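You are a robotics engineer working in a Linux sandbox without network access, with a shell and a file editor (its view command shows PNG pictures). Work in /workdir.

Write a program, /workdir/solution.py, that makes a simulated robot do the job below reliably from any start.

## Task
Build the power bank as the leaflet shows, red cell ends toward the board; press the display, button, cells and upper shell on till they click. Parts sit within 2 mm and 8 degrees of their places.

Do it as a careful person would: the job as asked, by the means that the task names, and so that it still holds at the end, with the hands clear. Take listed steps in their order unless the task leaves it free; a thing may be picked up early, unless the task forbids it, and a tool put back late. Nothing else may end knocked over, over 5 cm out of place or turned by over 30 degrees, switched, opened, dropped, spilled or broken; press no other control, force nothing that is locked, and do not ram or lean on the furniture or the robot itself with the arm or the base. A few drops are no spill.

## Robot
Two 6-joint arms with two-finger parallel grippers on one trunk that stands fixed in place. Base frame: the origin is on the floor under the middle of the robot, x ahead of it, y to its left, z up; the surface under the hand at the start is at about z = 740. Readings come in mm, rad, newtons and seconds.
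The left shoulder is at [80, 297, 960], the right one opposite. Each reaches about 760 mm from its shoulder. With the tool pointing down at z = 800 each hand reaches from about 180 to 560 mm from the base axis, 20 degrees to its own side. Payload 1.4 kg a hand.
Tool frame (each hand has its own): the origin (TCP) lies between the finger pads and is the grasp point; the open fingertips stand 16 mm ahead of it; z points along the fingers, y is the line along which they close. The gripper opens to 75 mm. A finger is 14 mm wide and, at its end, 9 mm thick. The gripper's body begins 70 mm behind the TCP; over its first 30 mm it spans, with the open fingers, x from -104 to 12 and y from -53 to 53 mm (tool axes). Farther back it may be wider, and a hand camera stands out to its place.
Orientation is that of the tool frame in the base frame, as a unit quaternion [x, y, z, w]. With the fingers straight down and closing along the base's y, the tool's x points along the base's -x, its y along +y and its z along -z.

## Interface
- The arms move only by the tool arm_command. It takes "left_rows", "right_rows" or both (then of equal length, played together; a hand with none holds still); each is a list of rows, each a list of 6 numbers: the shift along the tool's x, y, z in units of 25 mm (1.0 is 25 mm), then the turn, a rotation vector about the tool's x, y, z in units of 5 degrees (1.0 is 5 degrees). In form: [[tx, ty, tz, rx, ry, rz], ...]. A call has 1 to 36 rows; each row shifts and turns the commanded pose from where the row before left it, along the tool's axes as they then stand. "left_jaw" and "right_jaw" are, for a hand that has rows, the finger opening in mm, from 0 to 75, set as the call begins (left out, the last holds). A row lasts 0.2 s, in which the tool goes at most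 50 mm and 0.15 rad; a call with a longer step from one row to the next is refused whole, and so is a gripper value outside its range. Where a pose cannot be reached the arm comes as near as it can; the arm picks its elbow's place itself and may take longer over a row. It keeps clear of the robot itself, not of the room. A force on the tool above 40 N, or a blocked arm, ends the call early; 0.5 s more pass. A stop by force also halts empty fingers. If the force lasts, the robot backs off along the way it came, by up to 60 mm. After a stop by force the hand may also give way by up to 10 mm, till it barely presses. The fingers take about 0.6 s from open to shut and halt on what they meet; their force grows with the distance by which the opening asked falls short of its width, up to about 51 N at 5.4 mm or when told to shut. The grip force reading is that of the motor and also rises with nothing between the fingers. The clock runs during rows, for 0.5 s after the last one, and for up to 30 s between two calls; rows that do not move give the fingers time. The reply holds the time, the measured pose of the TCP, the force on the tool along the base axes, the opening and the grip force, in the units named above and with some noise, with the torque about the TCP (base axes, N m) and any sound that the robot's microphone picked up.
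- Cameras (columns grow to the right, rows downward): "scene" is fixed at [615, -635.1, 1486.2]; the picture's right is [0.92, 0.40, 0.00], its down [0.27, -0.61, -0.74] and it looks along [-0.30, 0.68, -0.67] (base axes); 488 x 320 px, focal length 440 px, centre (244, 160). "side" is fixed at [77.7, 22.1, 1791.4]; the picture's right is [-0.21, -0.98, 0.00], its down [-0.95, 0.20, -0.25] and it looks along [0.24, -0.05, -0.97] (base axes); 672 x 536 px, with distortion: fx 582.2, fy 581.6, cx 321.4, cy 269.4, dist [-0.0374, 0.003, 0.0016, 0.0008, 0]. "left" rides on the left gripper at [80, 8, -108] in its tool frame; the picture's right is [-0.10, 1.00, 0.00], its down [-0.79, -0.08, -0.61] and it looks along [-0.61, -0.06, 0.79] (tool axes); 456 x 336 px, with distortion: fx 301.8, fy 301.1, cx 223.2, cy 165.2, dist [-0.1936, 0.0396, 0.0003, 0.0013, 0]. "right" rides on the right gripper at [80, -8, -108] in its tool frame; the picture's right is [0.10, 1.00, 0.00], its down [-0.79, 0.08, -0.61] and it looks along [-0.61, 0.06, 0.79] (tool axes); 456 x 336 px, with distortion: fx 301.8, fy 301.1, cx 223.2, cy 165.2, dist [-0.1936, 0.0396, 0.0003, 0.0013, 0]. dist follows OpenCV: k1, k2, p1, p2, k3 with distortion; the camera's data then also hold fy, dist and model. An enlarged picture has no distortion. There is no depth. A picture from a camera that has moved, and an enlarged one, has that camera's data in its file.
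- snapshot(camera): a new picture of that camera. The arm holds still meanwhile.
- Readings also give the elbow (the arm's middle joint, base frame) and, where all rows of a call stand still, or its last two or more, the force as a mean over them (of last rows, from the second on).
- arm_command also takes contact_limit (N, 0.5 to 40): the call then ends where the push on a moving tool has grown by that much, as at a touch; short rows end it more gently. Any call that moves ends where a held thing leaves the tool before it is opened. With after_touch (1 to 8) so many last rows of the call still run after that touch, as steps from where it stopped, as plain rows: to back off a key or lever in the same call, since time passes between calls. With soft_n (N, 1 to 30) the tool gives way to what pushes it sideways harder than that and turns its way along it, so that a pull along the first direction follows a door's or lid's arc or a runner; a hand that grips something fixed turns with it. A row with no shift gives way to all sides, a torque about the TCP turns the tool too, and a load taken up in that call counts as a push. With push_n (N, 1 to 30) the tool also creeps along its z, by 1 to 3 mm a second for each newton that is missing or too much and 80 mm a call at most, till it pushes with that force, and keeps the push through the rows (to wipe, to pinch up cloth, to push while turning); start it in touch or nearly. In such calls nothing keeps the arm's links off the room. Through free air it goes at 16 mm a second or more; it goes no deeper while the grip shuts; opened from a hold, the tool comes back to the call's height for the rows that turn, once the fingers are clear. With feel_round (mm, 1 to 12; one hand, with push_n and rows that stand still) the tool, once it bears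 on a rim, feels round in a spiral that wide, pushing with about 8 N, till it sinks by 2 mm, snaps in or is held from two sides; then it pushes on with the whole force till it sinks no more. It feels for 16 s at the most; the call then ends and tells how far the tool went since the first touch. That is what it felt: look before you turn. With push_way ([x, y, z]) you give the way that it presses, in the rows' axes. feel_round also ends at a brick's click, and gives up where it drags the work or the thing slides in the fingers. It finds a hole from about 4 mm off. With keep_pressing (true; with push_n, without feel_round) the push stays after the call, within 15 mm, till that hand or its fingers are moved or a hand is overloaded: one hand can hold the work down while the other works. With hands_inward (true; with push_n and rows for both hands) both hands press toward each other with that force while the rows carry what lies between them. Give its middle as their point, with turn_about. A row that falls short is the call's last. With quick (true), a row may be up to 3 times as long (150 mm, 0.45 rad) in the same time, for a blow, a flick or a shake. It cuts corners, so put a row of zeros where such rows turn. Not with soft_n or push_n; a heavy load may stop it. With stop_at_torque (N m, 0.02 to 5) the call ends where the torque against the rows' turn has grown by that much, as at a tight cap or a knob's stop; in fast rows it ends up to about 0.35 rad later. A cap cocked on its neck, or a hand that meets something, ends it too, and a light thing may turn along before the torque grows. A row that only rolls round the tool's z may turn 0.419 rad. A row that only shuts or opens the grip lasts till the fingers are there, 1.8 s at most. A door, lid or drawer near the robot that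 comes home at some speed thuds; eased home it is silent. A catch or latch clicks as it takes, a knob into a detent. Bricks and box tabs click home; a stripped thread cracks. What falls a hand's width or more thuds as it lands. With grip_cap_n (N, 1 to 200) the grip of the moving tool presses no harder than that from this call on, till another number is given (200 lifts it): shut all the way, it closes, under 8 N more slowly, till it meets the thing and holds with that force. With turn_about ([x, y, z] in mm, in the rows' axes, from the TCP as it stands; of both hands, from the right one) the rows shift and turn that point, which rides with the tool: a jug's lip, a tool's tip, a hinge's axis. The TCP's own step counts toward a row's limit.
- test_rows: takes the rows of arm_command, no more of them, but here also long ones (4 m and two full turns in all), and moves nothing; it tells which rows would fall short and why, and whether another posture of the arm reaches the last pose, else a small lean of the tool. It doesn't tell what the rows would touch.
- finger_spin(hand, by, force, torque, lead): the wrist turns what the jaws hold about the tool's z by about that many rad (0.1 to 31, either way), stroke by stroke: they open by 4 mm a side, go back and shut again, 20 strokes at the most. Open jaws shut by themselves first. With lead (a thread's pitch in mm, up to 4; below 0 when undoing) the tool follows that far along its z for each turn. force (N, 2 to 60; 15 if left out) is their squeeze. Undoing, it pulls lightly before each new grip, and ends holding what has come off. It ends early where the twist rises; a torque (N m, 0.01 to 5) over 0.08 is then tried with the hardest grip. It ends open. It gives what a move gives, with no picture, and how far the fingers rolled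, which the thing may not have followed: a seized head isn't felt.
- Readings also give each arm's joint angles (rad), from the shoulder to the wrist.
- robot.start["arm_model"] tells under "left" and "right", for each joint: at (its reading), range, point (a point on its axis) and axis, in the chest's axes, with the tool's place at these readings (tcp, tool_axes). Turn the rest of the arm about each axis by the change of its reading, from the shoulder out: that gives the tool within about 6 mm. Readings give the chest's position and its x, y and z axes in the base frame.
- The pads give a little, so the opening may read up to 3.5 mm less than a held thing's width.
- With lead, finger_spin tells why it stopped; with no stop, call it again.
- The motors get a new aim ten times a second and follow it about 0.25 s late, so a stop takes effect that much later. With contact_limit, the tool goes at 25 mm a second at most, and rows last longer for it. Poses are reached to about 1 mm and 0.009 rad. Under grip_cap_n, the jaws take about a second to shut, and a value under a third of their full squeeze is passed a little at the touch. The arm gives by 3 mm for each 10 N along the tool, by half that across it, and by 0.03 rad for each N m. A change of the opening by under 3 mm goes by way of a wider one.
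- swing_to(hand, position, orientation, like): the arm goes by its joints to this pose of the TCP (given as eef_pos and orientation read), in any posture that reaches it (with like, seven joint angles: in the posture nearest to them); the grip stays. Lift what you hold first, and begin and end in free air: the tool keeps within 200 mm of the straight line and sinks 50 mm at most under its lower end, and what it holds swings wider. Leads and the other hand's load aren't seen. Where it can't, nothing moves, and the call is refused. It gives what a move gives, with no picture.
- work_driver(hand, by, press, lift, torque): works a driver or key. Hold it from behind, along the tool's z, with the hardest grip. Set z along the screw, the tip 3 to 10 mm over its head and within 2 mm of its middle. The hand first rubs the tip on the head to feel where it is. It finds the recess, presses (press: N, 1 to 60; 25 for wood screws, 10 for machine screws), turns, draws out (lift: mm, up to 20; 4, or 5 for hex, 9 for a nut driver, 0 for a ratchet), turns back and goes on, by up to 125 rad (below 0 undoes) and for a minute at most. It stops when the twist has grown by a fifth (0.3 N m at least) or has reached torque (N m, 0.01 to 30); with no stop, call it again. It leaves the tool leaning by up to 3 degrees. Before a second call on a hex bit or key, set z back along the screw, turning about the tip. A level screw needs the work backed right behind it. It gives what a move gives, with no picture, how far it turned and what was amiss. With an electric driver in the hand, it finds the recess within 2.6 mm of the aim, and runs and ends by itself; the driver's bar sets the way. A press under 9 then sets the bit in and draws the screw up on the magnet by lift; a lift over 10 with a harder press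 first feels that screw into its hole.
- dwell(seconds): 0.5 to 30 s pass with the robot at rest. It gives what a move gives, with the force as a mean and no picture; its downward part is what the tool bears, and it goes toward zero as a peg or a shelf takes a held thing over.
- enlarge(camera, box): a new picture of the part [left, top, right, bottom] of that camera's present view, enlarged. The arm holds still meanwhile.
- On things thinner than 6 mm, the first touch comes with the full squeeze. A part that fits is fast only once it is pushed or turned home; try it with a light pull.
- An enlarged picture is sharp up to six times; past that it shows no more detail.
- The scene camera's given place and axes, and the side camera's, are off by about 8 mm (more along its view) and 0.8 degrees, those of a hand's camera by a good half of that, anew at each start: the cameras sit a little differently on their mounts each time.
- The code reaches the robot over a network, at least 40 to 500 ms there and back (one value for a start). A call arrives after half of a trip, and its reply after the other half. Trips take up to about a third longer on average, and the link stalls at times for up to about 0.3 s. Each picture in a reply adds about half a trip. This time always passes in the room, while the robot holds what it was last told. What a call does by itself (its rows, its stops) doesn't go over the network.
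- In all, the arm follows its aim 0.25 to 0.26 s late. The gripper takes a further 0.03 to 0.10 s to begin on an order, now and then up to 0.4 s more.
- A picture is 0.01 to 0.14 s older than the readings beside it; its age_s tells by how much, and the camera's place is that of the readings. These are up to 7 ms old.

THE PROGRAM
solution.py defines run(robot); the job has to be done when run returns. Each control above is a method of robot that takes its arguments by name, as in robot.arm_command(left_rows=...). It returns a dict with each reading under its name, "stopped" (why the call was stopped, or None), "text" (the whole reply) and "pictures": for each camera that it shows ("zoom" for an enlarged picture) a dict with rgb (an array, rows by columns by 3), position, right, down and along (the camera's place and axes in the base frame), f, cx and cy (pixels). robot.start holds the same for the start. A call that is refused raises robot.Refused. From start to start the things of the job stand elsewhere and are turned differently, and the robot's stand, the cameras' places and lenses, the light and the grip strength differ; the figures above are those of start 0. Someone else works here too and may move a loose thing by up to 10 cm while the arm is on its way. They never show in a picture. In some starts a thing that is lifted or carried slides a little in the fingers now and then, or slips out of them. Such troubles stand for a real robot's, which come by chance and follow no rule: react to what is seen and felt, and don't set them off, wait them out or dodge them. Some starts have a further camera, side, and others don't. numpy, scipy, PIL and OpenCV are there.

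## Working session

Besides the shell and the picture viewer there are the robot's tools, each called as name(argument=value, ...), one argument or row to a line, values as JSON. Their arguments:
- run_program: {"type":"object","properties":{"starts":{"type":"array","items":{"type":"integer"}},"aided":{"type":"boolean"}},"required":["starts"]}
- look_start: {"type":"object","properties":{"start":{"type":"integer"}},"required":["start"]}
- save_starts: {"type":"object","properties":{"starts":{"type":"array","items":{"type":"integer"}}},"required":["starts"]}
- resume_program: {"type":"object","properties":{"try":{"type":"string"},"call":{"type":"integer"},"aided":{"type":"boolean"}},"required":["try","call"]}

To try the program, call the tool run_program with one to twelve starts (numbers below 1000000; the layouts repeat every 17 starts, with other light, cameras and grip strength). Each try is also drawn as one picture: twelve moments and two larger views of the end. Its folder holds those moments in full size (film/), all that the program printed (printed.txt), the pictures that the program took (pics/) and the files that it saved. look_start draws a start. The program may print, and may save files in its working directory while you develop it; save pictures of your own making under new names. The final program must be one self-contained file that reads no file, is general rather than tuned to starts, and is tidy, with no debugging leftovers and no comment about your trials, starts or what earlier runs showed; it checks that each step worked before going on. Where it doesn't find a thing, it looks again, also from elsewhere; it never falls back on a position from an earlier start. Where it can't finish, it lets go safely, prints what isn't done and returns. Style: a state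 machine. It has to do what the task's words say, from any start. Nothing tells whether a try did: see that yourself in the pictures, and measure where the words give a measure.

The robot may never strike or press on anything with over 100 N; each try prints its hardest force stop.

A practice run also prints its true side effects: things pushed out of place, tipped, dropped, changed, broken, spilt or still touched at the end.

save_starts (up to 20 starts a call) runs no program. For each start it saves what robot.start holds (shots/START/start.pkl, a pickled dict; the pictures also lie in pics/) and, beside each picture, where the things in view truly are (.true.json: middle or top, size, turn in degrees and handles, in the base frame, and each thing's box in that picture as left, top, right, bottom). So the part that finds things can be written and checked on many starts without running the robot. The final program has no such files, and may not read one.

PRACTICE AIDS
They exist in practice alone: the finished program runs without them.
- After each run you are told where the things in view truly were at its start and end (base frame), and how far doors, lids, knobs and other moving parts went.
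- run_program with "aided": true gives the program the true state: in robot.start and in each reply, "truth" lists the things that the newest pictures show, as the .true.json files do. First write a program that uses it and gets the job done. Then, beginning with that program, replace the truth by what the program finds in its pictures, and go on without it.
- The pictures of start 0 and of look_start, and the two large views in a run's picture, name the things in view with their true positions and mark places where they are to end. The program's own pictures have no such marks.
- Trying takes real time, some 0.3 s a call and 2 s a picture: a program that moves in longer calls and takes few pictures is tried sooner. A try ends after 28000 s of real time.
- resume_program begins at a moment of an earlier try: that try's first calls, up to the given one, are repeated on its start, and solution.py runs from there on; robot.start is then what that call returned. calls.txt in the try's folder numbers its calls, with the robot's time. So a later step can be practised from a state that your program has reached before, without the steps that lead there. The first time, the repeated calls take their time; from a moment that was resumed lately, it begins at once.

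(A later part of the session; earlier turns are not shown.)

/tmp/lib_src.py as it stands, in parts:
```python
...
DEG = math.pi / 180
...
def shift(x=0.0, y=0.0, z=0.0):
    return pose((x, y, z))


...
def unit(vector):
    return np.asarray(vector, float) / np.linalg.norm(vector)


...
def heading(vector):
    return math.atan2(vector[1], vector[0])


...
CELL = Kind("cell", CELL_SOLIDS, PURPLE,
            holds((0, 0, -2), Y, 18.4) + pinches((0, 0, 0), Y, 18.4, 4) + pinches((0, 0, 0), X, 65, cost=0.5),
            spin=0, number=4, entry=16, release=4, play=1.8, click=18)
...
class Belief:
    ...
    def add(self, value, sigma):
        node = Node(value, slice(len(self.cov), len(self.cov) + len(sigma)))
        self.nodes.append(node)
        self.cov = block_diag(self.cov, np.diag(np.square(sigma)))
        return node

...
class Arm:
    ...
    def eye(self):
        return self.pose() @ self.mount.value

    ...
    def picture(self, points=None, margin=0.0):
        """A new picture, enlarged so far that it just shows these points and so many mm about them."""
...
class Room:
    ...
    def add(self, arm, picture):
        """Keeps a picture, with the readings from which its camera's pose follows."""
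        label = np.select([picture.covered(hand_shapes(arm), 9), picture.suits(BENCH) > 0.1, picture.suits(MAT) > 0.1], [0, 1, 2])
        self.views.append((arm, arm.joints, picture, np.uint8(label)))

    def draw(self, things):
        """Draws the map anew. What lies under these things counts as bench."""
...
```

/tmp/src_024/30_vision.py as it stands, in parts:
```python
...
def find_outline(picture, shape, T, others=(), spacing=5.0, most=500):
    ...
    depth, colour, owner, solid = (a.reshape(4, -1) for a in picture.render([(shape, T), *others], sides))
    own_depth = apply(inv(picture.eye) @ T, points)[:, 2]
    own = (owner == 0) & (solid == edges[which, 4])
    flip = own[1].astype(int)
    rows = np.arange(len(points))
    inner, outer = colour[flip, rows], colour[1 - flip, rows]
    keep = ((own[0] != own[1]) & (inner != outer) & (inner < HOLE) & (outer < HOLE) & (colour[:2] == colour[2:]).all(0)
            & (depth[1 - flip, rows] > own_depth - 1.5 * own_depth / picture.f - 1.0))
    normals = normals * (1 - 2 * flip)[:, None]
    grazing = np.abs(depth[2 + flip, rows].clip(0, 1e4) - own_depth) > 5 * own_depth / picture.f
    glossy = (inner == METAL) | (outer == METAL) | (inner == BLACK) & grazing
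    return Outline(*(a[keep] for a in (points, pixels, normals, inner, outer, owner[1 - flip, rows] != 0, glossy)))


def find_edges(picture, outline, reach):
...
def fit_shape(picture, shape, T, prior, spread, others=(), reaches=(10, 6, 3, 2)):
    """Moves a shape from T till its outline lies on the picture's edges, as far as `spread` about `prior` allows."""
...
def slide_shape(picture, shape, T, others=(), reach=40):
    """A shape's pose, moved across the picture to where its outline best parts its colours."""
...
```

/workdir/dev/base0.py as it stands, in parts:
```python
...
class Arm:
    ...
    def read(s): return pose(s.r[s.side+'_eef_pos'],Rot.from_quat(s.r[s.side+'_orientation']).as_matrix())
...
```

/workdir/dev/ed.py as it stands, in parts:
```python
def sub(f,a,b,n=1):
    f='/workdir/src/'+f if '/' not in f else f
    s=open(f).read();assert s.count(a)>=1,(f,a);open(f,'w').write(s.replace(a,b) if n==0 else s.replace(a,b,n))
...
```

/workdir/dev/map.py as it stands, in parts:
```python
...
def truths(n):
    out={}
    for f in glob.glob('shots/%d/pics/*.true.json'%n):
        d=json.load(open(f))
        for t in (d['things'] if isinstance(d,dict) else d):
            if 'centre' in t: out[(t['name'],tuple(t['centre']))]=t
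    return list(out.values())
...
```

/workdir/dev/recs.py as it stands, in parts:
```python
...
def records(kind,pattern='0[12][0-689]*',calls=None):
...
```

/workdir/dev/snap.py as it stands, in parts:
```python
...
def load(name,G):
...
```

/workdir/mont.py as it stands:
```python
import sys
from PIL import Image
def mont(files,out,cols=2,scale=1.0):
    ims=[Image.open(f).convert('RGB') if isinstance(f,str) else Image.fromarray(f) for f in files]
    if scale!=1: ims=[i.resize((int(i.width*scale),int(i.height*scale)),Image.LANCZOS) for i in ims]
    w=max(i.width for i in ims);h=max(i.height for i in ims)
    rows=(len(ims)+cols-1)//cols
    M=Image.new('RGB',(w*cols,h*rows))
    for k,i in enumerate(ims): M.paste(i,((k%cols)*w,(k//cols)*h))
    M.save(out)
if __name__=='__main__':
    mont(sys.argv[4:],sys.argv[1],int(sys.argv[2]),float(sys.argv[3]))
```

```bash
cd /workdir; cat src/80_plan.py; cat dev/params.py dev/kinds_dev.py
```

```text
# ---------------------------------------------------------------------------
# Planning: which hand takes a part how, and whether it must be set down on the way
# ---------------------------------------------------------------------------

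# With the fingertips on the bench, the heels touch it at one lean and the camera at another; each lies so far from them.
HEEL_LEAN, HEEL_REACH, CAMERA_LEAN, CAMERA_REACH = 22 * DEG, 54.0, 50 * DEG, 150.0
TIP_CORNERS = FINGERTIP + np.outer(both(FINGER_WIDTH / 2), X)
CARRY_HEIGHT = BENCH_TOP + 45
HOME = np.array([300.0, 0.0])
AWKWARD, FAIR, HOPELESS = 8.0, 15.0, 100.0


def workable(poses, width, floor):
    """Hand poses with their fingertips kept off the floor and their lean limited to suit, and what that costs."""
    lean = np.arctan2(-poses[:, 2, 0], -poses[:, 2, 2])
    slant = np.abs(poses[:, 2, 1])
    height = poses[:, 2, :3] @ FINGERTIP + poses[:, 2, 3] - slant * (width / 2 + FINGER_THICKNESS + 3) - floor - 0.8
    corner = FINGER_WIDTH / 2 * np.abs(np.sin(lean.clip(-HEEL_LEAN - 0.07, CAMERA_LEAN + 0.04)))
    room = np.clip(height, corner, 14)
    excess = lean - np.clip(lean, -HEEL_LEAN - room / HEEL_REACH, CAMERA_LEAN + room / CAMERA_REACH)
    upright = np.tile(np.eye(4), (len(poses), 1, 1))
    upright[:, :3, :3] = Rotation.from_rotvec(np.outer(excess, Y)).as_matrix()
    poses = poses @ shift(*FINGERTIP) @ upright @ shift(*-FINGERTIP)
    rise = np.clip(corner - height, 0, None)
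    poses[:, 2, 3] += rise
    fine = (np.abs(excess) < 13 * DEG) & (slant < 0.4) & (rise < corner + 2.5 * np.cos(lean))
    return poses, np.where(fine, rise / 6 + 3 * np.abs(excess), np.inf)


def outline_of(points, count):
    """So many points on each side of the outline that these points have from above."""
    hull = cv2.convexHull(np.float32(points[:, :2]))[:, 0]
    return np.linspace(hull, np.roll(hull, 1, 0), count).reshape(-1, 2)


def rough_grasps(thing, arm):
    """Grasps for where the arm can only just reach. They are not square to the part, which turns as the fingers shut.

    The fingertips should go some way past its widest place, or it may be squeezed out ahead of them. Where they
    cannot, a long part can still be caught by its nearest corner.
    """
    T, points = thing.pose(), thing.points()
    bearing, tall = heading(thing.middle() - SHOULDER * (1, arm.sign, 1)), np.ptp(points[:, 2])
    grasps = []
    for yaw, lean, depth in itertools.product(np.arange(-36, 37, 6), np.array([30, 42, 50, 55]) * DEG, (0, 6, 9, 13, 20)):
        frame = turn(Z, bearing + yaw * DEG)
        x, y, z = apply(inv(frame), points).T
        across = (y.min() + y.max()) / 2
        widest = x[np.abs(y - across) > np.ptp(y) / 2 - 0.3].min()
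        front = min(widest + depth, x.mean() + 12) if depth else x.min() + 9
        height = max(min(8 + 4 * (lean > CAMERA_LEAN + 0.05), 0.7 * tall), FINGER_WIDTH / 2 * math.sin(lean) + 1)
        corner = min((tall - 2 - height) / math.sin(lean), FINGER_WIDTH / 2) * math.cos(lean)
        G = inv(T) @ frame @ hand_pose((front - corner, across, z.min() + height), 0, lean) @ shift(*-FINGERTIP)
        skew = math.acos(min(np.abs(G[:3, 1]).max(), 1))
        risk = 500 / depth ** 2 if depth else 30 - min(np.ptp(y) / 4, x.mean() - x.min())
        grasps.append(Grasp(G, np.ptp(y), False, 5 * skew + risk + max(np.ptp(y) - 60, 0) / 2, True))
    return grasps


@dataclass
class Move:
    thing: Thing
    arm: Arm
    grasp: Grasp
    origin: np.ndarray      # the part's pose where it is taken, turned in the way that goes with the grasp
    direct: bool            # whether it goes into the shell without being set down
    cost: float
    hover: float = 0.0      # how far over the grasp the hand lines up
    width: float = 0.0      # the opening at which the fingers took hold


class Planner:
    def __init__(self, world, room):
        self.world, self.room = world, room
        self.failures = []      # arms, and poses in which they did not get on

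    def clearance(self, *without):
        return Clearance(self.room, [thing for thing in self.world.things if thing.known and thing not in without
                                     and thing.carrier not in (*without, *self.world.arms)])

    def hand_costs(self, clearance, arm, poses, width):
        """The cost of hand poses, which is the higher the more they are like those that have failed."""
        costs = 1 + clearance.cost(arm, poses, width)
        for T in (T for by, T in self.failures if by is arm):
            near = np.linalg.norm(poses[:, :2, 3] - T[:2, 3], axis=1) < 20
            costs += 3 * near * np.exp(8 * ((poses[:, :3, :3] * T[:3, :3]).sum((1, 2)) - 3))
        return costs

    def grasp_costs(self, clearance, kind, grasps, rests):
        """For each pose of a part at rest, each arm and each grasp: the cost of that hand pose."""
        floors = np.array([apply(T, kind.shape.points)[:, 2].min() for T in rests])
        costs = np.full((len(rests), 2, len(grasps)), np.inf)
        for number, grasp in enumerate(grasps):
            poses, cost = workable(rests @ grasp.G, grasp.width, floors)
            some = np.flatnonzero(np.isfinite(cost))
            for side, arm in enumerate(self.world.arms if len(some) else ()):
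                costs[some, side, number] = (cost[some] + grasp.cost * (not grasp.fits)
                                             + self.hand_costs(clearance, arm, poses[some], grasp.width))
        return costs

    def seat_costs(self, clearance, grasps, seats):
        """As grasp_costs, for putting a part into its seat."""
        costs = np.full((len(seats), 2, len(grasps)), np.inf)
        for number, grasp in enumerate(grasps):
            for side, arm in enumerate(self.world.arms if grasp.fits else ()):
                costs[:, side, number] = grasp.cost + self.hand_costs(clearance, arm, seats @ grasp.G, grasp.width)
        return costs

    def resting_places(self, clearance, kind, faces):
        """Poses in which a part could be set down on bare bench, at places spread about the middle."""
        taken = np.float32(~self.room.bench | (clearance.wide > BENCH_TOP))
        crowded = np.float32(cv2.dilate(clearance.tops, disc(36)) > 0)
        half = math.ceil(kind.shape.reach / GRID) + 1
        places = []
        for face, yaw in itertools.product(faces, np.arange(0, 360, 15 if kind.shape.reach > 50 else 30)):
            T = kind.resting(face, (0, 0, 0), yaw * DEG)
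            foot = np.zeros((2 * half + 1,) * 2, np.float32)
            cv2.fillConvexPoly(foot, np.int32(np.rint(outline_of(apply(T, kind.shape.points), 1)[:, ::-1] / GRID)) + half, 1)
            free = (cv2.filter2D(taken, -1, foot) < 0.5) & (MAP_CELLS[..., 0] > 220)
            fits, crowding = MAP_CELLS[free], cv2.filter2D(crowded, -1, foot / foot.sum())[free]
            for wish in itertools.product((290, 370, 440), (-200, -70, 70, 200)) if len(fits) else ():
                places.append(shift(*fits[(np.linalg.norm(fits - wish, axis=1) + 200 * crowding).argmin()], BENCH_TOP) @ T)
        return np.unique(np.reshape(places, (-1, 4, 4)), axis=0)

    def can_seat(self, arm, hand, width):
        """Whether an arm can take this pose over the shell."""
        loads = self.world.riders(arm)
        return self.clearance(self.world.shell, *loads).cost(arm, hand[None], width)[0] < HOPELESS / 2

    def shell_costs(self, poses, steps):
        """For poses of the lower shell: the cost of the hardest of these steps."""
        clearance = Clearance(self.room, [])
        return np.max([self.seat_costs(clearance, kind.grasps, poses @ seat).min((1, 2)) for kind, seat in steps], 0)

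    def plan(self, things, steps):
        """The first move on the cheapest way to bring one of these parts into its seat; it may be to move another away.

        For the lower shell: to a place at which all the steps can be done.
        """
        kind, grasps = things[0].kind, things[0].kind.grasps
        move = self.cheapest(things, steps, grasps)
        for thing in things if move.cost > FAIR and kind.shape.reach < 50 else ():
            rough = [grasp for arm in self.world.arms for grasp in rough_grasps(thing, arm)]
            costs = self.grasp_costs(self.clearance(thing), kind, rough, thing.pose()[None]).min((0, 1))
            more = kind.grasps + [rough[k] for k in np.argsort(costs)[:8]]
            if (other := self.cheapest([thing], steps, more)).cost <= move.cost:
                move, grasps = other, more
        return move if move.cost < FAIR else self.make_room(move, steps, grasps)

    def make_room(self, move, steps, grasps):
        """The move that takes away a part which is in the way of this move, or else this move."""
        def pick_cost(*without):
            return self.grasp_costs(self.clearance(thing, *without), thing.kind, grasps, origins).min()

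        thing = move.thing
        origins = thing.pose() @ np.array(thing.kind.turns)
        near = [other for other in self.world.riders(None) if other is not thing and distance(other.pose(), thing.pose()) < 200]
        other = min(near, key=pick_cost, default=thing)
        if pick_cost(other) < pick_cost() - 8:
            away = self.cheapest([other], steps, other.kind.grasps, False)
            return away if away.cost < move.cost else move
        return move

    def ways(self, things, steps, grasps):
        """For a part that is held, by each arm and in each grasp: the costs of seating it at once, and of going on by
        way of each of some resting places; and those places."""
        kind, shell = things[0].kind, self.world.shell
        upright = all(kind.face_down(thing.pose()) is kind.faces[0] for thing in things)
        clearance = self.clearance(*things[:1] if len(things) == 1 else ())
        places = self.resting_places(clearance, kind, kind.faces[:1] if upright else kind.faces)
        costs = self.grasp_costs(clearance, kind, grasps, places) + 1
        if kind is LOWER:
            finish, resting = np.full(costs.shape[1:], np.inf), 5 * self.shell_costs(places, steps)
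        else:
            seat = shell.pose() @ next(seat for fitted, seat in steps if fitted is kind)
            finish = self.seat_costs(self.clearance(shell, *things), grasps, seat[None])[0]
            resting = np.full(len(places), np.inf)
        for _ in range(4):
            held = np.minimum(finish, (costs + resting[:, None, None]).min(0, initial=np.inf))
            resting = np.minimum(resting, (costs + held).min((1, 2)))
        return finish, costs + resting[:, None, None], places

    def cheapest(self, things, steps, grasps, due=True):
        finish, onward, _ = self.ways(things, steps, grasps)
        finish = np.where(due, finish, np.inf)
        held, moves = np.minimum(finish, onward.min(0, initial=np.inf)), []
        for thing in things:
            origins = thing.pose() @ np.array(thing.kind.turns)
            total = held + self.grasp_costs(self.clearance(thing), thing.kind, grasps, origins)
            alike, side, number = np.unravel_index(total.argmin(), total.shape)
            moves.append(Move(thing, self.world.arms[side], grasps[number], origins[alike],
                              bool(finish[side, number] <= held[side, number] < np.inf), total.min()))
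        return min(moves, key=lambda move: move.cost)

    def place_for(self, move, steps):
        """Where best to set down the part that is held; where it came from, if nothing else will do."""
        thing = move.thing
        present = Grasp(inv(thing.node.value), move.width, False, HOPELESS)
        _, onward, places = self.ways([thing], steps, thing.kind.grasps + [present])
        costs = onward[:, self.world.arms.index(move.arm), -1]
        return places[costs.argmin()] if np.isfinite(costs).any() else move.origin

    def view_of(self, point):
        """An arm, and a pose from which its camera shows all about a point, clear of the fingers."""
        clearance, views = self.clearance(), []
        for arm in self.world.arms:
            target = apply(arm.mount.value, (0, -60, 340))
            turns = [hand_pose((0, 0, 0), yaw * DEG, lean * DEG) for yaw in range(-90, 91, 15) for lean in range(-30, 31, 10)]
            poses = np.array([shift(*point) @ T @ shift(*-target) for T in turns])
            steepness = poses[:, 2, :3] @ unit(target - arm.mount.value[:3, 3])
            costs = self.hand_costs(clearance, arm, poses, OPEN) + 8 * steepness + poses[:, 0, 0] + 10 * bool(self.world.riders(arm))
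            views.append((costs.min(), arm.side, arm, poses[costs.argmin()]))
        return min(views)[2:]

    def routes(self, arm, goal):
        """Ways from where a hand is to a goal, the best first: up, across by the joints, and down; some of them bowed."""
        start, clearance = arm.pose(), self.clearance()
        load = np.vstack([TIP_CORNERS, *(apply(thing.node.value, thing.kind.shape.corners)
                                         for thing in self.world.riders(arm))])
        first, last = joints_for(start, arm.sign), joints_for(goal, arm.sign)
        shares = np.linspace(0, 1, 2 + int(np.abs((last - first) * (18, 14, 12, 10, 9, 9)).max()))
        level = np.array([tool_at(first + share * (last - first), arm.sign) for share in shares])
        lowest = (level[:, 2, :3] @ np.vstack([load, CAMERA_POINTS, BODY_POINTS]).T).min(1)
        level[:, 2, 3] = np.maximum(start[2, 3] + shares * (goal[2, 3] - start[2, 3]), CARRY_HEIGHT - lowest)
        bow = np.sqrt(np.sin(math.pi * shares).clip(0))
        homeward = HOME - level[:, :2, 3]
        homeward /= np.maximum(np.linalg.norm(homeward, axis=1, keepdims=True), 100)
        routes = []
        for pull, lift in itertools.product((0, 50, 110), (0, 60)):
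            path = level.copy()
            path[:, :3, 3] += bow[:, None] * np.c_[pull * homeward, np.full(len(path), lift)]
            cost = clearance.body_cost(path, load) + np.minimum(clearance.reach_cost(arm, path), 3)
            routes.append((cost.max() + cost.mean() + (pull + lift) / 100, len(routes), path))
        for _, _, path in sorted(routes):
            yield [T for A, B in zip([start, *path], [*path, goal]) for T in between(A, B)]


# parametrised models, for measuring
def m_lower(p):
    S=[rounded(WHITE,both(p['L']),both(p['W']),(0,p['rim']),p['cr'],top=p['rt'],bottom=p['rb'])]
    fl=p['floor']
    # the tray: floor slab plus walls, so that the inside is open
    S=[rounded(WHITE,both(p['L']),both(p['W']),(0,fl),p['cr'],bottom=p['rb'])]
    full=rounded(WHITE,both(p['L']),both(p['W']),(fl-0.5,p['rim']),p['cr'],top=p['rt'])[1]
    wi,li=p['wi'],p['li']
    for s in(-1,1):
        a=full[full[:,1]*s>0].copy();a[:,1]=s*np.maximum(a[:,1]*s,wi);S.append((WHITE,a))
        a=full[full[:,0]*s>0].copy();a[:,0]=s*np.maximum(a[:,0]*s,li);S.append((WHITE,a))
        S.append(roofed(WHITE,both(p['lo']),(s*wi,s*p['wo']),(fl,p['lip']),both(p['lo']),(s*p['wr0'],s*p['wr1']),p['rise']))
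        for e in(-1,1):
            S.append(roofed(WHITE,(s*li,s*p['lo']),(e*p['notch'],e*p['wo']),(fl,p['lip']),(s*p['lr0'],s*p['lr1']),(e*p['notch'],e*p['wo']),p['rise']))
    S.append(rounded(UNKNOWN,both(p['L']+.05),both(p['W']+.05),(-.05,fl-.1),p['cr'],bottom=p['rb']))
    skin=rounded(UNKNOWN,both(p['L']+.05),both(p['W']+.05),(fl-.5,p['rim']-1),p['cr'])[1]
    for s in(-1,1):
        a=skin[skin[:,1]*s>0].copy();a[:,1]=s*np.maximum(a[:,1]*s,wi+1);S.append((UNKNOWN,a))
        a=skin[skin[:,0]*s>0].copy();a[:,0]=s*np.maximum(a[:,0]*s,li+1);S.append((UNKNOWN,a))
    for c in(p['ra'],p['rb_']):
        S.append(roofed(WHITE,(c-p['rw'],c+p['rw']),both(wi),(fl,p['rib']),(c-.2,c+.2),both(wi),2))
    for x in((p['ra'],p['slot']-p['sw']),(p['slot']+p['sw'],p['rb_'])):
        S.append(roofed(WHITE,x,both(p['cw']),(fl,p['mid']),x,both(.15),1.5))
    S.append(box(WHITE,(p['rb_'],li),both(wi),(fl,5)))
    for s in(-1,1):
        S.append(box(WHITE,(-li,p['ra']),(s*14.6,s*wi),(fl,10)))
        S.append(lathe(WHITE,[(5,1.8),(8,1.8),(10,.5)],(84.5,s*15),sides=8))
    for s in(-1,1):
        y=s*p['my']
        for x in(p['m0'],p['m0']+p['pitch']): S.append(box(BLACK,(x-p['mw'],x+p['mw']),(y-p['ml'],y+p['ml']),(fl,fl+.05)))
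        for x in(p['p0'],p['p0']+p['pitch']):
            S.append(box(RED,(x-p['pw'],x+p['pw']),(y-p['pl'],y+p['pl']),(fl,fl+.05)))
            S.append(box(RED,(x-p['pl'],x+p['pl']),(y-p['pw'],y+p['pw']),(fl,fl+.05)))
    return S
def m_torch(p):
    return [rounded(YELLOW,both(p['a']),both(p['b']),(0,p['h']),p['r'],top=p['t'],bottom=p['t']),
            box(WHITE,(-p['a']-.05,p['wx']),both(p['wy']),(p['wz'],p['h']+.05))]
def m_bar(p):
    return [rounded(BLACK,both(p['a']),both(p['b']),(0,p['h']),p['r'],top=p['t'],bottom=p['t'])]+[box(METAL,both(p['pa']),(s*p['y0'],s*p['y1']),(p['z0'],p['z1'])) for s in(-1,1)]
def m_display(p):
    return [rounded(BLACK,both(p['a']),both(p['b']),(0,p['h']),p['r'],top=p['t'],bottom=p['t2']),box(BLUE,both(p['sa']),both(p['sb']),(p['h']-1,p['h']+p['up']))]
def m_button(p):
    return [lathe(RED,[(0,p['r']-p['cb']),(p['cb'],p['r']),(p['h']-p['c'],p['r']),(p['h'],p['r']-p['c'])])]
def m_cell(p):
    r,c=p['r'],p['c']
    return [lathe(PURPLE,[(-p['l'],r-c),(-p['l']+c,r),(p['band'],r)],axis=0),lathe(RED,[(p['band'],r),(p['l1']-c,r),(p['l1'],r-c)],axis=0),
            lathe(METAL,[(-p['l']-.1,p['m0']),(-p['l']+1,p['m0'])],axis=0,sides=16),lathe(METAL,[(p['l1']-1,p['m1']),(p['l1']+.1,p['m1'])],axis=0,sides=16)]
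def m_board(p):
    t=p['t']
    S=[box(GREEN,both(p['a']),both(p['b']),(0,t)),box(METAL,(p['u0'],p['u1']),both(p['uy']),(t,p['uz'])),
       roofed(BLACK,(p['hx']-p['ha'],p['hx']+p['ha']),(p['hy']-p['hb'],p['hy']+p['hb']),(t,p['hz']),(p['hx']-p['ha']+p['hc'],p['hx']+p['ha']-p['hc']),(p['hy']-p['hb']+p['hc'],p['hy']+p['hb']-p['hc']),p['hr']),
       box(METAL,(p['sx']-p['sa'],p['sx']+p['sa']),(p['sy']-p['sa'],p['sy']+p['sa']),(t,p['sz'])),
       lathe(BLACK,[(p['sz'],p['sr']),(p['st']-p['sc'],p['sr']),(p['st'],p['sr2'])],(p['sx'],p['sy']),sides=10),
       box(UNKNOWN,(p['u1']-1,p['u1']+.05),both(p['uy']-.5),(t+.5,p['uz']-.5))]
    for s in(-1,1): S.append(box(UNKNOWN,(p['ox']-p['oa'],p['ox']+p['oa']),(s*p['oy']-p['oa'],s*p['oy']+p['oa']),(t-1,t+.05)))
    return S
def m_upper(p):
    h=p['h']
    return [rounded(GREY,both(p['L']),both(p['W']),(0,h),p['cr'],top=p['t'],bottom=p['b']),
            lathe(HOLE,[(h-1,p['r']),(h+.05,p['r'])],(p['ox'],p['oy']),sides=20),
            box(HOLE,(p['wx']-p['wa'],p['wx']+p['wa']),(p['wy']-p['wb'],p['wy']+p['wb']),(h-1,h+.05))]
P={'lower':dict(L=94,W=24.5,rim=8,cr=4,rt=.3,rb=.8,floor=2,wi=20.9,li=90.4,wo=22.7,lo=92.3,lip=12.5,wr0=21.5,wr1=22.1,lr0=91,lr1=91.7,rise=1.5,notch=7.7,ra=-79.4,rb_=61,rw=1.2,rib=15,slot=-9.4,sw=3,cw=1,mid=12,my=11.1,m0=-69.2,p0=-23.2,pitch=71.8,mw=1.5,ml=5.5,pw=1.65,pl=6),
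'torch':dict(a=4.5,b=14,h=17,r=.7,t=.5,wx=0,wy=6.7,wz=3.5),
'bar':dict(a=2.4,b=20.5,h=16,r=.4,t=.3,pa=2.55,y0=4.5,y1=17.5,z0=2,z1=16.1),
'display':dict(a=5.5,b=11,h=14,r=.7,t=.4,t2=.4,sa=4.3,sb=9.8,up=.1),
'button':dict(r=4.5,h=15,c=.9,cb=.5),
'cell':dict(r=9.1,c=.6,l=32.5,l1=32.3,band=20.5,m0=7,m1=6.5),
'board':dict(a=13.5,b=20,t=1.6,u0=0,u1=13.5,uy=7,uz=8,hx=-7.5,hy=-7.5,ha=2.2,hb=8,hz=5.5,hc=.6,hr=1,sx=-7.5,sy=13,sa=3.3,sz=4,sr=1.8,sr2=1,st=8,sc=1.2,ox=8,oy=15,oa=2.3),
'upper':dict(L=94,W=24.5,h=16,cr=4,t=.6,b=.3,r=5.8,ox=69.3,oy=13,wx=69.3,wy=-7.5,wa=4.6,wb=10)}
MK=dict(lower=m_lower,torch=m_torch,bar=m_bar,display=m_display,button=m_button,cell=m_cell,board=m_board,upper=m_upper)
NAMES={'white lower shell':'lower','black contact bar':'bar','yellow torch module':'torch','green charger board':'board','blue charge display':'display','red button cap':'button','purple cell':'cell','grey upper shell':'upper'}
def m_fingers(p,w):
    S=[]
    def fx(z): return p['f0']+(p['f1']-p['f0'])*(16-z)/78
    def bx(z): return p['b0']+(p['b1']-p['b0'])*(16-z)/66
    for s in(-1,1):
        def sec(z,y0,y1,inset=0,grow=0): return [(x,s*(w/2+y),z) for x,y in[(fx(z)+grow,y0),(fx(z)-inset+grow,y1),(bx(z)-grow,y0),(bx(z)+2-grow,y1)]]
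        S.append((FINGER,np.array(sec(p['zp'],0,p['tp'])+sec(p['zq'],0,p['tp']+1)+sec(p['zk'],p['rq'],p['tp']+2))))
        S.append((FINGER,np.array(sec(16,p['n0'],p['n1'],.3)+sec(p['zn'],p['tp']-.1,p['t0'],.6)+sec(p['zk'],p['tp']+1,p['tk'],.6))))
        S.append((UNKNOWN,np.array(sec(p['zk']+1.5,0,p['tk']+.5,0,.5)+sec(-66,0,31,0,2))))
    return S
P['fingers']=dict(f0=6.5,f1=9,b0=-5.2,b1=-54,zp=14.8,tp=1.2,n0=1.6,n1=2.6,zn=15,t0=3.16,zk=-11.5,tk=7.7,zq=-2,rq=1)
def _solids(n): return MK[n](P[n])
LOWER_SOLIDS, TORCH_SOLIDS, BAR_SOLIDS, BOARD_SOLIDS = map(_solids, ('lower', 'torch', 'bar', 'board'))
DISPLAY_SOLIDS, BUTTON_SOLIDS, CELL_SOLIDS, UPPER_SOLIDS = map(_solids, ('display', 'button', 'cell', 'upper'))
def finger_solids(width): return m_fingers(P['fingers'], width)
```

```bash
cd /workdir; cat dev/recs.py; echo ------; cat dev/t22.py; echo ------; cat dev/ed.py; echo -----; cat dev/ov.py; cat dev/n.sh; ls runs | tail -12; ls runs/026_start106 | head -30
```

```text
"""records(kind, pattern): logged measurements with their pictures rebuilt"""
exec(open('/workdir/dev/lib.py').read())
from replay import picfiles
KN={k.name:k for k in KINDS}
def records(kind,pattern='0[12][0-689]*',calls=None):
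    for d in sorted(glob.glob('/workdir/runs/'+pattern)):
        try: log=pickle.load(open(d+'/log.pkl','rb'));fs=picfiles(d)
        except Exception: continue
        seen=set()
        for e in log:
            if not isinstance(e,dict) or e.get('kind')!=kind or 'hand' not in e or e['call'] not in fs or e['call'] in seen or calls and e['call'] not in calls or e['balance'] is None: continue
            seen.add(e['call'])
            pic=Picture(dict(rgb=np.array(Image.open(fs[e['call']]).convert('RGB')),f=e['f'],cx=e['centre'][0],cy=e['centre'][1]),e['balance'],e['eye'])
            others=[(GRIPPER_BODY,e['hand'])]+[(s,e['hand']@shift(y=g*e['width']/2)) for s,g in zip(FINGER_SHAPES,(1,-1))]
            others+=[(KN[t[0]].shape,t[1]) for k,t in enumerate(e['things']) if t and k!=e['me']]
            yield d.split('/')[-1],e,pic,others
------
exec(open('/workdir/dev/recs.py').read())
for name in sys.argv[1:]:
    kind=KN[name];rows=[];ims=[]
    for k,(d,e,pic,others) in enumerate(records(name)):
        if e['ok'] and e['support']>.75 and k%8: continue
        f=fit_shape(pic,kind.shape,e['T'],e['T'],np.diag(np.square([.7,.7,.7,.03,.03,.03])),others)
        rows.append((e['ok'],e['support'],f.support))
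        if not e['ok'] and e['support']>.15: ims.append((-f.support,len(ims),draw(pic,[(kind.shape,f.T)],1,others,'%s %d %.2f>%.2f'%(d[1:],e['call'],e['support'],f.support))))
    r=np.array(rows,float);ok=r[:,0]>0
    print(name,ok.sum(),'ok',np.percentile(r[ok,1],[0,5,25,50]),np.percentile(r[ok,2],[0,5,25,50]),'failed',(~ok).sum(),'now',(r[~ok,2]>.5).sum())
    ims=[i[2] for i in sorted(ims)]
    if ims: mont(ims[:30],'/workdir/tmp/%s.png'%name[:3],6,.7)
------
def sub(f,a,b,n=1):
    f='/workdir/src/'+f if '/' not in f else f
    s=open(f).read();assert s.count(a)>=1,(f,a);open(f,'w').write(s.replace(a,b) if n==0 else s.replace(a,b,n))
def cut(f,a,b,new):
    """replaces from the start of a up to the start of b"""
    f='/workdir/src/'+f if '/' not in f else f
    s=open(f).read();i=s.index(a);j=s.index(b,i+1) if b else len(s);open(f,'w').write(s[:i]+new+s[j:])
-----
import sys,glob;sys.path.insert(0,'/workdir')
from mont import mont
import os
for f in glob.glob('/workdir/tmp/*'):os.remove(f)
d=glob.glob('/workdir/runs/%s'%sys.argv[1])[0]
from replay import picfiles
fs=[f for c in sys.argv[2:] for f in (sorted(glob.glob('%s/m%03d_*'%(d,int(c)))) or [picfiles(d)[int(c)]])]
mont(fs,'/workdir/tmp/a.png',min(4,len(fs)),1)
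#!/bin/bash
# n.sh run from to : notes without the detail lines
grep -v "  see\|  rec\|THING" /workdir/runs/$1/notes.txt | awk -v a=${2:-0} -v b=${3:-99999} '$1>=a && $1<=b' | cut -c1-${4:-150}
024_start90
024_start91
024_start92
024_start93
025_start106
025_start108
025_start117
025_start89
025_start91
026_start106
026_start72
026_start89
calls.txt
film
film.png
log.pkl
m007_1_low.jpg
m008_2_upp.jpg
m009_3_upp.jpg
m010_4_boa.jpg
m011_5_tor.jpg
m012_6_tor.jpg
m013_7_tor.jpg
m014_8_tor.jpg
m015_9_tor.jpg
m016_10_cel.jpg
m017_11_cel.jpg
m018_12_cel.jpg
m019_13_cel.jpg
m020_14_cel.jpg
m021_15_cel.jpg
m022_16_dis.jpg
m023_17_con.jpg
m024_18_con.jpg
m025_19_con.jpg
m026_20_but.jpg
m027_21_but.jpg
m028_22_but.jpg
m032_23_low.jpg
m033_24_cel.jpg
m034_25_but.jpg
m035_26_upp.jpg
```

```bash
cd /workdir; bash dev/n.sh 026_start106 85 135 170 | head -70
```

```text
95 MOVE cell left r False 47.54
95   plan [713.8, 46.1, 751.2] w 64 c 11.0 [-42.0, 136.0, 75.0, 10.0, -21.0, -15.0]
100 align 0 9.16 [1.7 4.5 -8.7 | 0.1 -0.5 -0.1]
102 align 1 8.87 [11.7 1.6 -2.1 | -0.0 1.0 0.3]
104 align 2 23.98 [31.6 5.0 -5.0 | -0.1 5.7 0.5]
106 align 3 25.40 [30.0 8.7 -6.5 | -2.1 4.9 2.9]
108 align 4 26.29 [31.7 8.4 -6.6 | -0.9 5.6 1.1]
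110 align 5 24.17 [31.0 8.5 -5.0 | -0.2 2.7 2.3]
112 align 6 28.14 [32.8 7.5 -8.6 | -1.2 5.2 1.4]
114 align 7 22.72 [30.0 6.0 -4.1 | -0.9 5.7 1.2]
116 align 8 22.00 [29.3 5.5 -4.5 | -0.5 3.0 1.4]
118 align 9 25.22 [31.6 7.0 -5.9 | -0.2 5.5 0.8]
120 align 10 23.72 [29.8 7.1 -5.4 | -1.6 4.3 2.7]
122 align 11 22.63 [30.0 7.7 -3.7 | -1.1 4.0 1.3]
122 MOVE cell left r False 69.40
122   plan [731.1, 39.7, 749.8] w 66 c 18.6 [-39.0, 140.0, 69.0, 11.0, -11.0, -8.0]
124 REPLY stopped in row 10 (left hand): the force on the tool passed its limit at 40 N (the readings are from after the stop); the commanded pose is now the measured one
126 MOVE cell left r False 69.40
126   plan [731.1, 39.7, 749.8] w 66 c 18.6 [-39.0, 140.0, 69.0, 11.0, -11.0, -8.0]
131 align 0 3.05 [-2.1 2.2 1.1 | -0.1 0.0 -0.1]
133 align 1 2.02 [5.3 0.0 1.6 | -0.0 1.1 0.0]
135 align 2 0.42 [1.0 -0.3 0.6 | 0.1 0.5 0.2]
```

```bash
cd /workdir; rm -f tmp/*; cat > dev/t24.py <<'EOF'
exec(open('/workdir/dev/recs.py').read())
from map import truths
for t in truths(4):
    if 'cell' in t['name']: print(t)
for pat,calls in (('026_start106',range(96,106)),('026_start72',range(95,103)),('026_start89',range(95,104))):
    for d,e,pic,others in records('cell',pat,set(calls)):
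        T=e['T'];s=T[:3,3]-pic.eye[:3,3]
        print(d,e['call'],e['ok'],'%.2f'%e['support'],T[:3,3].round(1),'yaw %.0f'%(heading(T[:3,0])/DEG),'pitch %.1f'%(T[2,0]/DEG),'elev %.0f'%(math.asin(-unit(s)[2])/DEG),'dist %.0f'%np.linalg.norm(s))
EOF
cd dev; python3 t24.py 2>&1 | cut -c1-260
```

```text
Traceback (most recent call last):
  File "/workdir/dev/t24.py", line 2, in <module>
    from map import truths
  File "/workdir/dev/map.py", line 1, in <module>
    exec(open('dev/lib.py').read())
         ~~~~^^^^^^^^^^^^^^
FileNotFoundError: [Errno 2] No such file or directory: 'dev/lib.py'
```

```bash
cd /workdir; cat dev/map.py | head -20; cat dev/lib.py; sed -i '/^from map/d;/^for t in truths/d;/in t\[.name.\]/d' dev/t24.py; grep -h -A12 '"purple cell"' shots/4/pics/*scene.true.json | tr -d ' \n' | cut -c1-900; echo; cd dev; python3 t24.py 2>&1 | cut -c1-260
```

```text
exec(open('dev/lib.py').read())
def truths(n):
    out={}
    for f in glob.glob('shots/%d/pics/*.true.json'%n):
        d=json.load(open(f))
        for t in (d['things'] if isinstance(d,dict) else d):
            if 'centre' in t: out[(t['name'],tuple(t['centre']))]=t
    return list(out.values())
if __name__=='__main__':
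  acc=[];FF={};marks=[]
  xs,ys=np.meshgrid(np.arange(-800,800,1.5),np.arange(500,-650,-1.5))
  for n in range(17):
    tr=truths(n);ld=([t['centre'][:2] for t in tr if 'lead' in t['name']]+[[113,-269]])[0];F=pose([*ld,740],rot(Z*(-45 if ld[0]<150 else 0)*DEG))@shift(-320,410,0)@shift(450,0,0)@turn(Z,-90*DEG)
    st=pickle.load(open('shots/%d/start.pkl'%n,'rb'));d=st['pictures']['side']
    Pw=apply(inv(campose(d))@F,np.c_[xs.ravel(),ys.ravel(),0*xs.ravel()]);x,y=Pw[:,0]/Pw[:,2],Pw[:,1]/Pw[:,2];k=1-.0374*(x*x+y*y)
    im=cv2.remap(np.asarray(d['rgb']),(d['cx']+d['f']*x*k).reshape(xs.shape).astype('f4'),(d['cy']+d['f']*y*k).reshape(xs.shape).astype('f4'),1).astype('f4')
    im[im.sum(2)==0]=np.nan;acc.append(im)
    FF.update({id(t):inv(F) for t in tr})
    marks+=[(t['name'],apply(inv(F),t['centre']),t) for t in tr]+[('base',apply(inv(F),[0,0,0]),apply(inv(F),[80,0,0]))]
    print(n,'base',apply(inv(F),[0,0,0])[:2].round(),[round(t['foot_top_z'][0]) for t in tr if 'shell' in t['name']],[t.get('tilt') for t in tr if 'shell' in t['name']])
import pickle,sys,time,glob,os,json
from PIL import Image
sys.path.insert(0,'/workdir')
from mont import mont
from scipy.optimize import least_squares
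sys.path.insert(0,'/workdir/dev');import build
open('/tmp/lib_src.py','w').write(build.source());exec(compile(build.source(),'/tmp/lib_src.py','exec'))
exec(open('/workdir/dev/params.py').read())
np.set_printoptions(precision=2,suppress=True,linewidth=170)
def campose(p):
    U,_,V=np.linalg.svd(np.c_[p['right'],p['down'],p['along']]);return pose(p['position'],U@V)
def truth_pose(t):
    n=NAMES[t['name']];T=pose(t['centre'],rot(Z*t['yaw']*DEG))
    return T if n=='cell' else T@shift(z=-t['size'][2]/2)
def draw(pic,items,scale=1,others=(),text=''):
    im=cv2.resize(np.clip(pic.rgb,0,255).astype('u1'),None,fx=scale,fy=scale,interpolation=cv2.INTER_CUBIC)
    for k,(shape,T) in enumerate(items):
        o=find_outline(pic,shape,T,[x for j,x in enumerate(items) if j!=k]+list(others))
        if not len(o.points): continue
        off,cl=find_edges(pic,o,3)
        for p,a,c in zip(o.pixels,off,cl):
            cv2.circle(im,tuple(int(round(v*16)) for v in (p+.5)*scale-.5),14,(0,255,0) if abs(a)<1.3 and c>.15 else (255,0,255),-1,cv2.LINE_AA,4)
    cv2.putText(im,text,(4,14),0,0.5,(255,255,0),1)
    return im
def mount(sg):
    p=np.array([80,8*sg,-108.]);al=unit(np.array([0,0,-4.])-p);r=unit(np.cross(Z,-al)*1.0);r=r*np.sign(r[1]);return pose(p,np.c_[r,np.cross(al,r),al])
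if os.path.exists('/workdir/dev/P.json'):
    for _k,_v in json.load(open('/workdir/dev/P.json')).items(): P[_k].update({a:b for a,b in _v.items() if a in P[_k]})
def saveP(): json.dump({k:{a:round(float(b),3) for a,b in v.items()} for k,v in P.items()},open('/workdir/dev/P.json','w'))
def loadpic(f):
    d=json.load(open(f.replace('.png','.json')));d['rgb']=np.array(Image.open(f).convert('RGB'));return d
def bundle(make,p,sig,views,poses,psig,reaches=(6,4,3,3,2,2),verbose=True):
    """views: (picture, pose index, extra args, others). p is updated in place; sig: name->prior sigma."""
    names=list(sig);p0=dict(p);n=len(names);poses=list(poses);prior=list(poses)
    for reach in reaches:
        cache={};rows=[];
        for pic,k,ex,others in views:
            if ex not in cache:
                sh=Shape(make(p,*ex));D=[]
                for a in names:
                    q=dict(p);q[a]+=1e-3;D.append((np.vstack([x for _,x in make(q,*ex)])-sh.points)/1e-3)
                cache[ex]=sh,np.array(D)
            sh,D=cache[ex];o=find_outline(pic,sh,poses[k],others,spacing=3)
            if not len(o.points):continue
            off,cl=find_edges(pic,o,reach);sl,sc=edge_slopes(pic,poses[k],o)
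            dp=D[:,o.edges[:,0]]*(1-o.places)[:,None]+D[:,o.edges[:,1]]*o.places[:,None]
            J=np.zeros((len(off),n+6*len(poses)));J[:,:n]=np.einsum('aij,ij->ia',dp,sl[:,:3]);J[:,n+6*k:n+6*k+6]=sl
            rows.append((J,off,cl,sc))
        J,off,cl,sc=map(np.concatenate,zip(*rows));noise=np.hypot(.45,.04*sc);w=np.clip(cl/.4,0,1)**2/(3*noise)**2
        K=np.r_[[sig[a] for a in names],np.tile(psig,len(poses))]**-2.;stray=np.r_[[p[a]-p0[a] for a in names],np.concatenate([twist(inv(a)@b) for a,b in zip(prior,poses)])]
        st=np.zeros(len(K))
        for width in np.geomspace(max(reach,2),max(reach/3,1),5):
            r=w/(1+((off-J@st)/(width*noise/.6))**2)**2;H=J.T@(J*r[:,None])+np.diag(K);st=np.linalg.solve(H,J.T@(r*off)-K*stray)
        for a,d in zip(names,st):p[a]+=d
        poses=[T@untwist(st[n+6*k:n+6*k+6]) for k,T in enumerate(poses)]
        res=off-J@st;g=(abs(res)<2.2*noise)&(cl>.15)
    sd=np.sqrt(np.diag(np.linalg.inv(H)))
    if verbose: print('support %.2f rms %.2f'%(g.mean(),res[g].std()),' '.join('%s=%.2f(%.2f)'%(a,p[a],s) for a,s in zip(names,sd)))
    return poses
{"time_s":0.0,"things":[{"name":"whitelowershell","centre":[429.0,41.0,747.0],"size":[188.0,49.0,15.0],"yaw":-131.0,"tilt":0,"foot_top_z":[740.0,755.0],"box":[206,150,249,205]},{"name":"blackcontactbar","centre":[477.0,-11.0,751.0],"size":[5.0,41.0,16.0],"yaw":106.0,"tilt":0,"foot_top_z":[743.0,759.0],"box":[239,184,252,193]},{"name":"yellowtorchmodule","centre":[300.0,-179.0,748.0],"size":[9.0,28.0,17.0],"yaw":48.0,"tilt":0,"foot_top_z":[740.0,757.0],"box":[184,248,195,258]},{"name":"greenchargerboard","centre":[458.0,-85.0,747.0],"size":[27.0,40.0,8.0],"yaw":-76.0,"tilt":0,"foot_top_z":[743.0,751.0],"box":[235,207,252,220]},{"name":"bluechargedisplay","centre":[649.0,-68.0,747.0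],"size":[11.0,22.0,14.0],"yaw":169.0,"tilt":0,"foot_top_z":[740.0,754.0],"box":[307,193,312,202]},{"name":"redbuttoncap","centre":[360.0,-63.0,748.0],"size":[9.0,9.0,15.0],"yaw":35.0,"tilt":0,"foot_top_z":[740.

026_start106 98 True 0.72 [721.3  44.1 746.9] yaw 50 pitch -1.5 elev 17 dist 206
026_start106 100 True 0.82 [723.9  39.1 751.6] yaw 50 pitch -0.7 elev 12 dist 170
026_start106 102 True 0.82 [731.8  35.9 750.6] yaw 50 pitch -0.7 elev 9 dist 171
026_start106 104 True 0.71 [729.   35.5 748.2] yaw 50 pitch -0.7 elev 8 dist 183
026_start72 97 True 0.82 [723.9  40.3 749.8] yaw 49 pitch -0.9 elev 15 dist 194
026_start72 99 True 0.72 [723.7  33.3 750.3] yaw 53 pitch -0.1 elev 10 dist 156
026_start72 101 True 0.77 [726.7  34.4 748. ] yaw 50 pitch -0.8 elev 7 dist 180
026_start89 96 True 0.60 [709.6  24.4 749.6] yaw 47 pitch -0.8 elev 12 dist 146
026_start89 98 True 0.60 [709.2  24.9 750. ] yaw 47 pitch -0.8 elev 11 dist 145
026_start89 100 True 0.61 [710.3  23.9 750.2] yaw 46 pitch -0.9 elev 12 dist 145
```

```bash
cd /workdir; python3 - <<'EOF'
import json,glob
seen=set()
for f in glob.glob('shots/4/pics/*.true.json'):
    for t in json.load(open(f))['things']:
        if 'cell' in t['name'] and tuple(t['centre']) not in seen: seen.add(tuple(t['centre']));print(t['centre'],t['yaw'])
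EOF
for r in 026_start89 026_start72 026_start106; do echo $r; grep "THING cell" runs/$r/notes.txt; grep -A14 "MOVE cell" runs/$r/notes.txt | head -16 | cut -c1-150; done
```

```text
[503.0, 203.0, 749.0] 100.0
[700.0, 50.0, 752.0] 51.0
[588.0, -96.0, 752.0] -108.0
[273.0, -24.0, 749.0] 87.0
026_start89
84 THING cell [586.3, -108.9, 750.1] -108.95 [-0.0, -0.0, -1.0]
84 THING cell [509.7, 194.5, 749.0] 97.67 [-0.0, -0.0, -1.0]
84 THING cell [269.8, -26.2, 749.5] 85.67 [-0.0, -0.0, -1.0]
84 THING cell [703.5, 34.2, 750.0] 49.06 [-0.0, -0.0, -1.0]
89 MOVE cell left r False 42.95
89   plan [703.2, 33.7, 749.9] w 64 c 7.6 [-44.0, 136.0, 77.0, 9.0, -24.0, -18.0]
92   see cell 0.61 100 [-5.2 -4.8 -1.0 | -0.2 0.5 -1.4]
92   rec cell True 0.81 0.66 105 1.00 [711.1, 31.0, 748.2] [-0.0, -0.0, -1.0]
94   see cell 0.60 100 [-3.3 -6.2 1.0 | -0.2 0.1 -1.7]
94 align 0 6.12 [0.2 4.8 -3.9 | -1.2 -0.3 -0.9]
96   see cell 0.60 107 [0.8 -2.2 -0.4 | -0.0 0.0 -0.6]
96 align 1 2.58 [2.8 1.1 -0.7 | -0.4 0.5 0.0]
98   see cell 0.60 108 [0.5 -0.3 0.0 | -0.0 -0.0 -0.3]
98 align 2 1.91 [3.2 -0.5 0.0 | 0.0 0.2 -0.0]
100   see cell 0.61 109 [0.3 -1.7 0.3 | -0.0 0.1 -0.5]
100 align 3 1.10 [1.0 -0.1 -0.5 | 0.0 0.3 -0.1]
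104 at grip [0.1 -0.4 -0.4 | 0.1 -0.3 -0.2]
106 width 17.50
109   see cell 0.94 93 [21.4 0.4 -0.9 | -0.2 0.1 0.7]
026_start72
89 THING cell [521.1, 198.7, 749.1] 98.27 [-0.0, -0.0, -1.0]
89 THING cell [716.0, 40.6, 750.7] 48.57 [-0.0, -0.0, -1.0]
89 THING cell [283.2, -25.3, 749.1] 86.20 [-0.0, -0.0, -1.0]
89 THING cell [600.0, -104.3, 751.4] -108.35 [-0.0, -0.0, -1.0]
94 MOVE cell left r False 49.19
94   plan [715.7, 40.3, 750.7] w 64 c 7.7 [-42.0, 142.0, 64.0, 15.0, -20.0, -15.0]
97   see cell 0.82 134 [5.3 -6.1 -0.7 | 0.0 -0.9 0.6]
97   rec cell True 0.82 0.84 132 1.00 [720.5, 38.6, 749.3] [-0.0, -0.0, -1.0]
99   see cell 0.72 123 [-0.5 -8.2 0.3 | -0.1 -1.2 3.9]
99 align 0 6.87 [3.0 4.9 -5.0 | 4.1 -0.7 1.5]
101   see cell 0.77 124 [3.1 -1.8 -2.0 | 0.1 0.4 -3.1]
101 align 1 32.76 [34.7 10.0 -11.4 | -3.5 5.5 1.2]
103   see cell 0.70 114 [1.5 -4.9 5.2 | -0.2 -0.4 2.0]
103 align 2 28.43 [32.6 12.1 -7.0 | 0.8 3.3 3.7]
105   see cell 0.68 121 [-1.2 4.4 -7.4 | 0.2 0.0 -0.8]
105 align 3 30.32 [33.9 10.2 -9.0 | -1.5 4.7 1.5]
107   see cell 0.62 116 [1.0 -1.7 3.3 | -0.1 -0.1 -0.6]
107 align 4 28.27 [33.2 9.2 -7.6 | -0.9 4.0 1.6]
109   see cell 0.74 134 [-1.1 0.3 -0.8 | 0.0 0.0 0.4]
--
026_start106
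90 THING cell [600.1, -98.9, 750.3] -107.96 [-0.0, -0.0, -1.0]
90 THING cell [518.3, 203.8, 749.1] 98.74 [-0.0, -0.0, -1.0]
90 THING cell [282.3, -22.8, 749.3] 86.50 [-0.0, -0.0, -1.0]
90 THING cell [714.1, 46.9, 751.2] 50.40 [-0.0, -0.0, -1.0]
95 MOVE cell left r False 47.54
95   plan [713.8, 46.1, 751.2] w 64 c 11.0 [-42.0, 136.0, 75.0, 10.0, -21.0, -15.0]
98   see cell 0.72 115 [3.2 -7.0 -4.3 | 0.3 1.0 -0.6]
98   rec cell True 0.79 0.72 115 1.00 [718.8, 44.5, 750.0] [-0.0, -0.0, -1.0]
100   see cell 0.82 135 [0.7 -9.9 0.7 | -0.1 -0.2 0.1]
100 align 0 9.16 [1.7 4.5 -8.7 | 0.1 -0.5 -0.1]
102   see cell 0.82 139 [2.7 -8.2 -0.4 | 0.0 -0.0 0.1]
102 align 1 8.87 [11.7 1.6 -2.1 | -0.0 1.0 0.3]
104   see cell 0.71 128 [-0.7 -1.8 -2.6 | 0.1 -0.0 -0.3]
104 align 2 23.98 [31.6 5.0 -5.0 | -0.1 5.7 0.5]
106   see cell 0.79 142 [2.2 -1.2 1.7 | -0.1 -0.1 0.2]
106 align 3 25.40 [30.0 8.7 -6.5 | -2.1 4.9 2.9]
108   see cell 0.73 133 [-0.5 0.8 -2.0 | 0.1 -0.0 -0.0]
108 align 4 26.29 [31.7 8.4 -6.6 | -0.9 5.6 1.1]
110   see cell 0.67 118 [3.1 -8.2 7.1 | -0.1 -0.0 1.0]
--
```

```bash
cd /workdir; rm -f tmp/*; cp -r src /tmp/src_026; python3 - <<'EOF'
exec(open('dev/ed.py').read())
sub('30_vision.py','''    normals = normals * (1 - 2 * flip)[:, None]
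''','''    normals = normals * (1 - 2 * flip)[:, None]
    # Seen from low down, a cell's underside mirrors the ground and cannot be told from it.
    sight = picture.eye[:3, 3] - T[:3, 3]
    if sight[2] < 0.45 * np.linalg.norm(sight) and PURPLE in shape.colour[:1]:
        keep &= points @ T[2, :3] > -0.6 * shape.high[2]
''')
EOF
cat > dev/t24.py <<'EOF'
exec(open('/workdir/dev/recs.py').read())
ims=[]
for pat,calls in (('026_start106',range(96,106)),('026_start72',range(95,103)),('026_start89',range(95,99))):
    for d,e,pic,others in records('cell',pat,set(calls)):
        T=e['T'];s=T[:3,3]-pic.eye[:3,3]
        out=[]
        for back in (0,-8,-16):
            T0=shift(*unit(s)*back)@T
            sp=np.diag(np.square([6,6,6,.001,.05,.05]))
            f=fit_shape(pic,CELL.shape,slide_shape(pic,CELL.shape,T0,others,20),T0,sp,others)
            out.append('%.1f (%.2f %d)'%(np.linalg.norm(f.T[:3,3]-pic.eye[:3,3])-np.linalg.norm(s),f.support,f.count))
            if back==-8: 
                pic.rgb=pic.rgb*1.4;ims.append(draw(pic,[(CELL.shape,f.T)],1,others,'%s %d'%(d,e['call'])));pic.rgb/=1.4
        print(d,e['call'],'%.2f'%e['support'],'elev %.0f'%(math.asin(-unit(s)[2])/DEG),'dist %.0f'%np.linalg.norm(s),out)
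mont(ims,'/workdir/tmp/a.png',3,1)
EOF
cd dev; python3 t24.py 2>&1 | cut -c1-260
```

```text
026_start106 98 0.72 elev 17 dist 206 ['8.3 (0.77 75)', '-5.8 (0.81 83)', '-6.5 (0.80 82)']
026_start106 100 0.82 elev 12 dist 170 ['0.8 (0.89 88)', '-7.5 (0.82 84)', '-7.8 (0.84 87)']
026_start106 102 0.82 elev 9 dist 171 ['1.8 (0.85 85)', '-7.4 (0.77 83)', '-7.8 (0.76 82)']
026_start106 104 0.71 elev 8 dist 183 ['1.5 (0.67 72)', '-8.6 (0.64 74)', '-9.2 (0.67 78)']
026_start72 97 0.82 elev 15 dist 194 ['-6.3 (0.87 92)', '-6.7 (0.88 91)', '-7.2 (0.90 94)']
026_start72 99 0.72 elev 10 dist 156 ['-3.4 (0.85 88)', '-3.7 (0.85 89)', '-4.0 (0.87 92)']
026_start72 101 0.77 elev 7 dist 180 ['-7.3 (0.76 69)', '-8.0 (0.79 71)', '-8.4 (0.77 71)']
026_start89 96 0.60 elev 12 dist 146 ['-0.3 (0.84 89)', '-0.8 (0.83 89)', '-1.0 (0.85 91)']
026_start89 98 0.60 elev 11 dist 145 ['-0.5 (0.86 95)', '-0.9 (0.84 93)', '-1.5 (0.85 97)']
```

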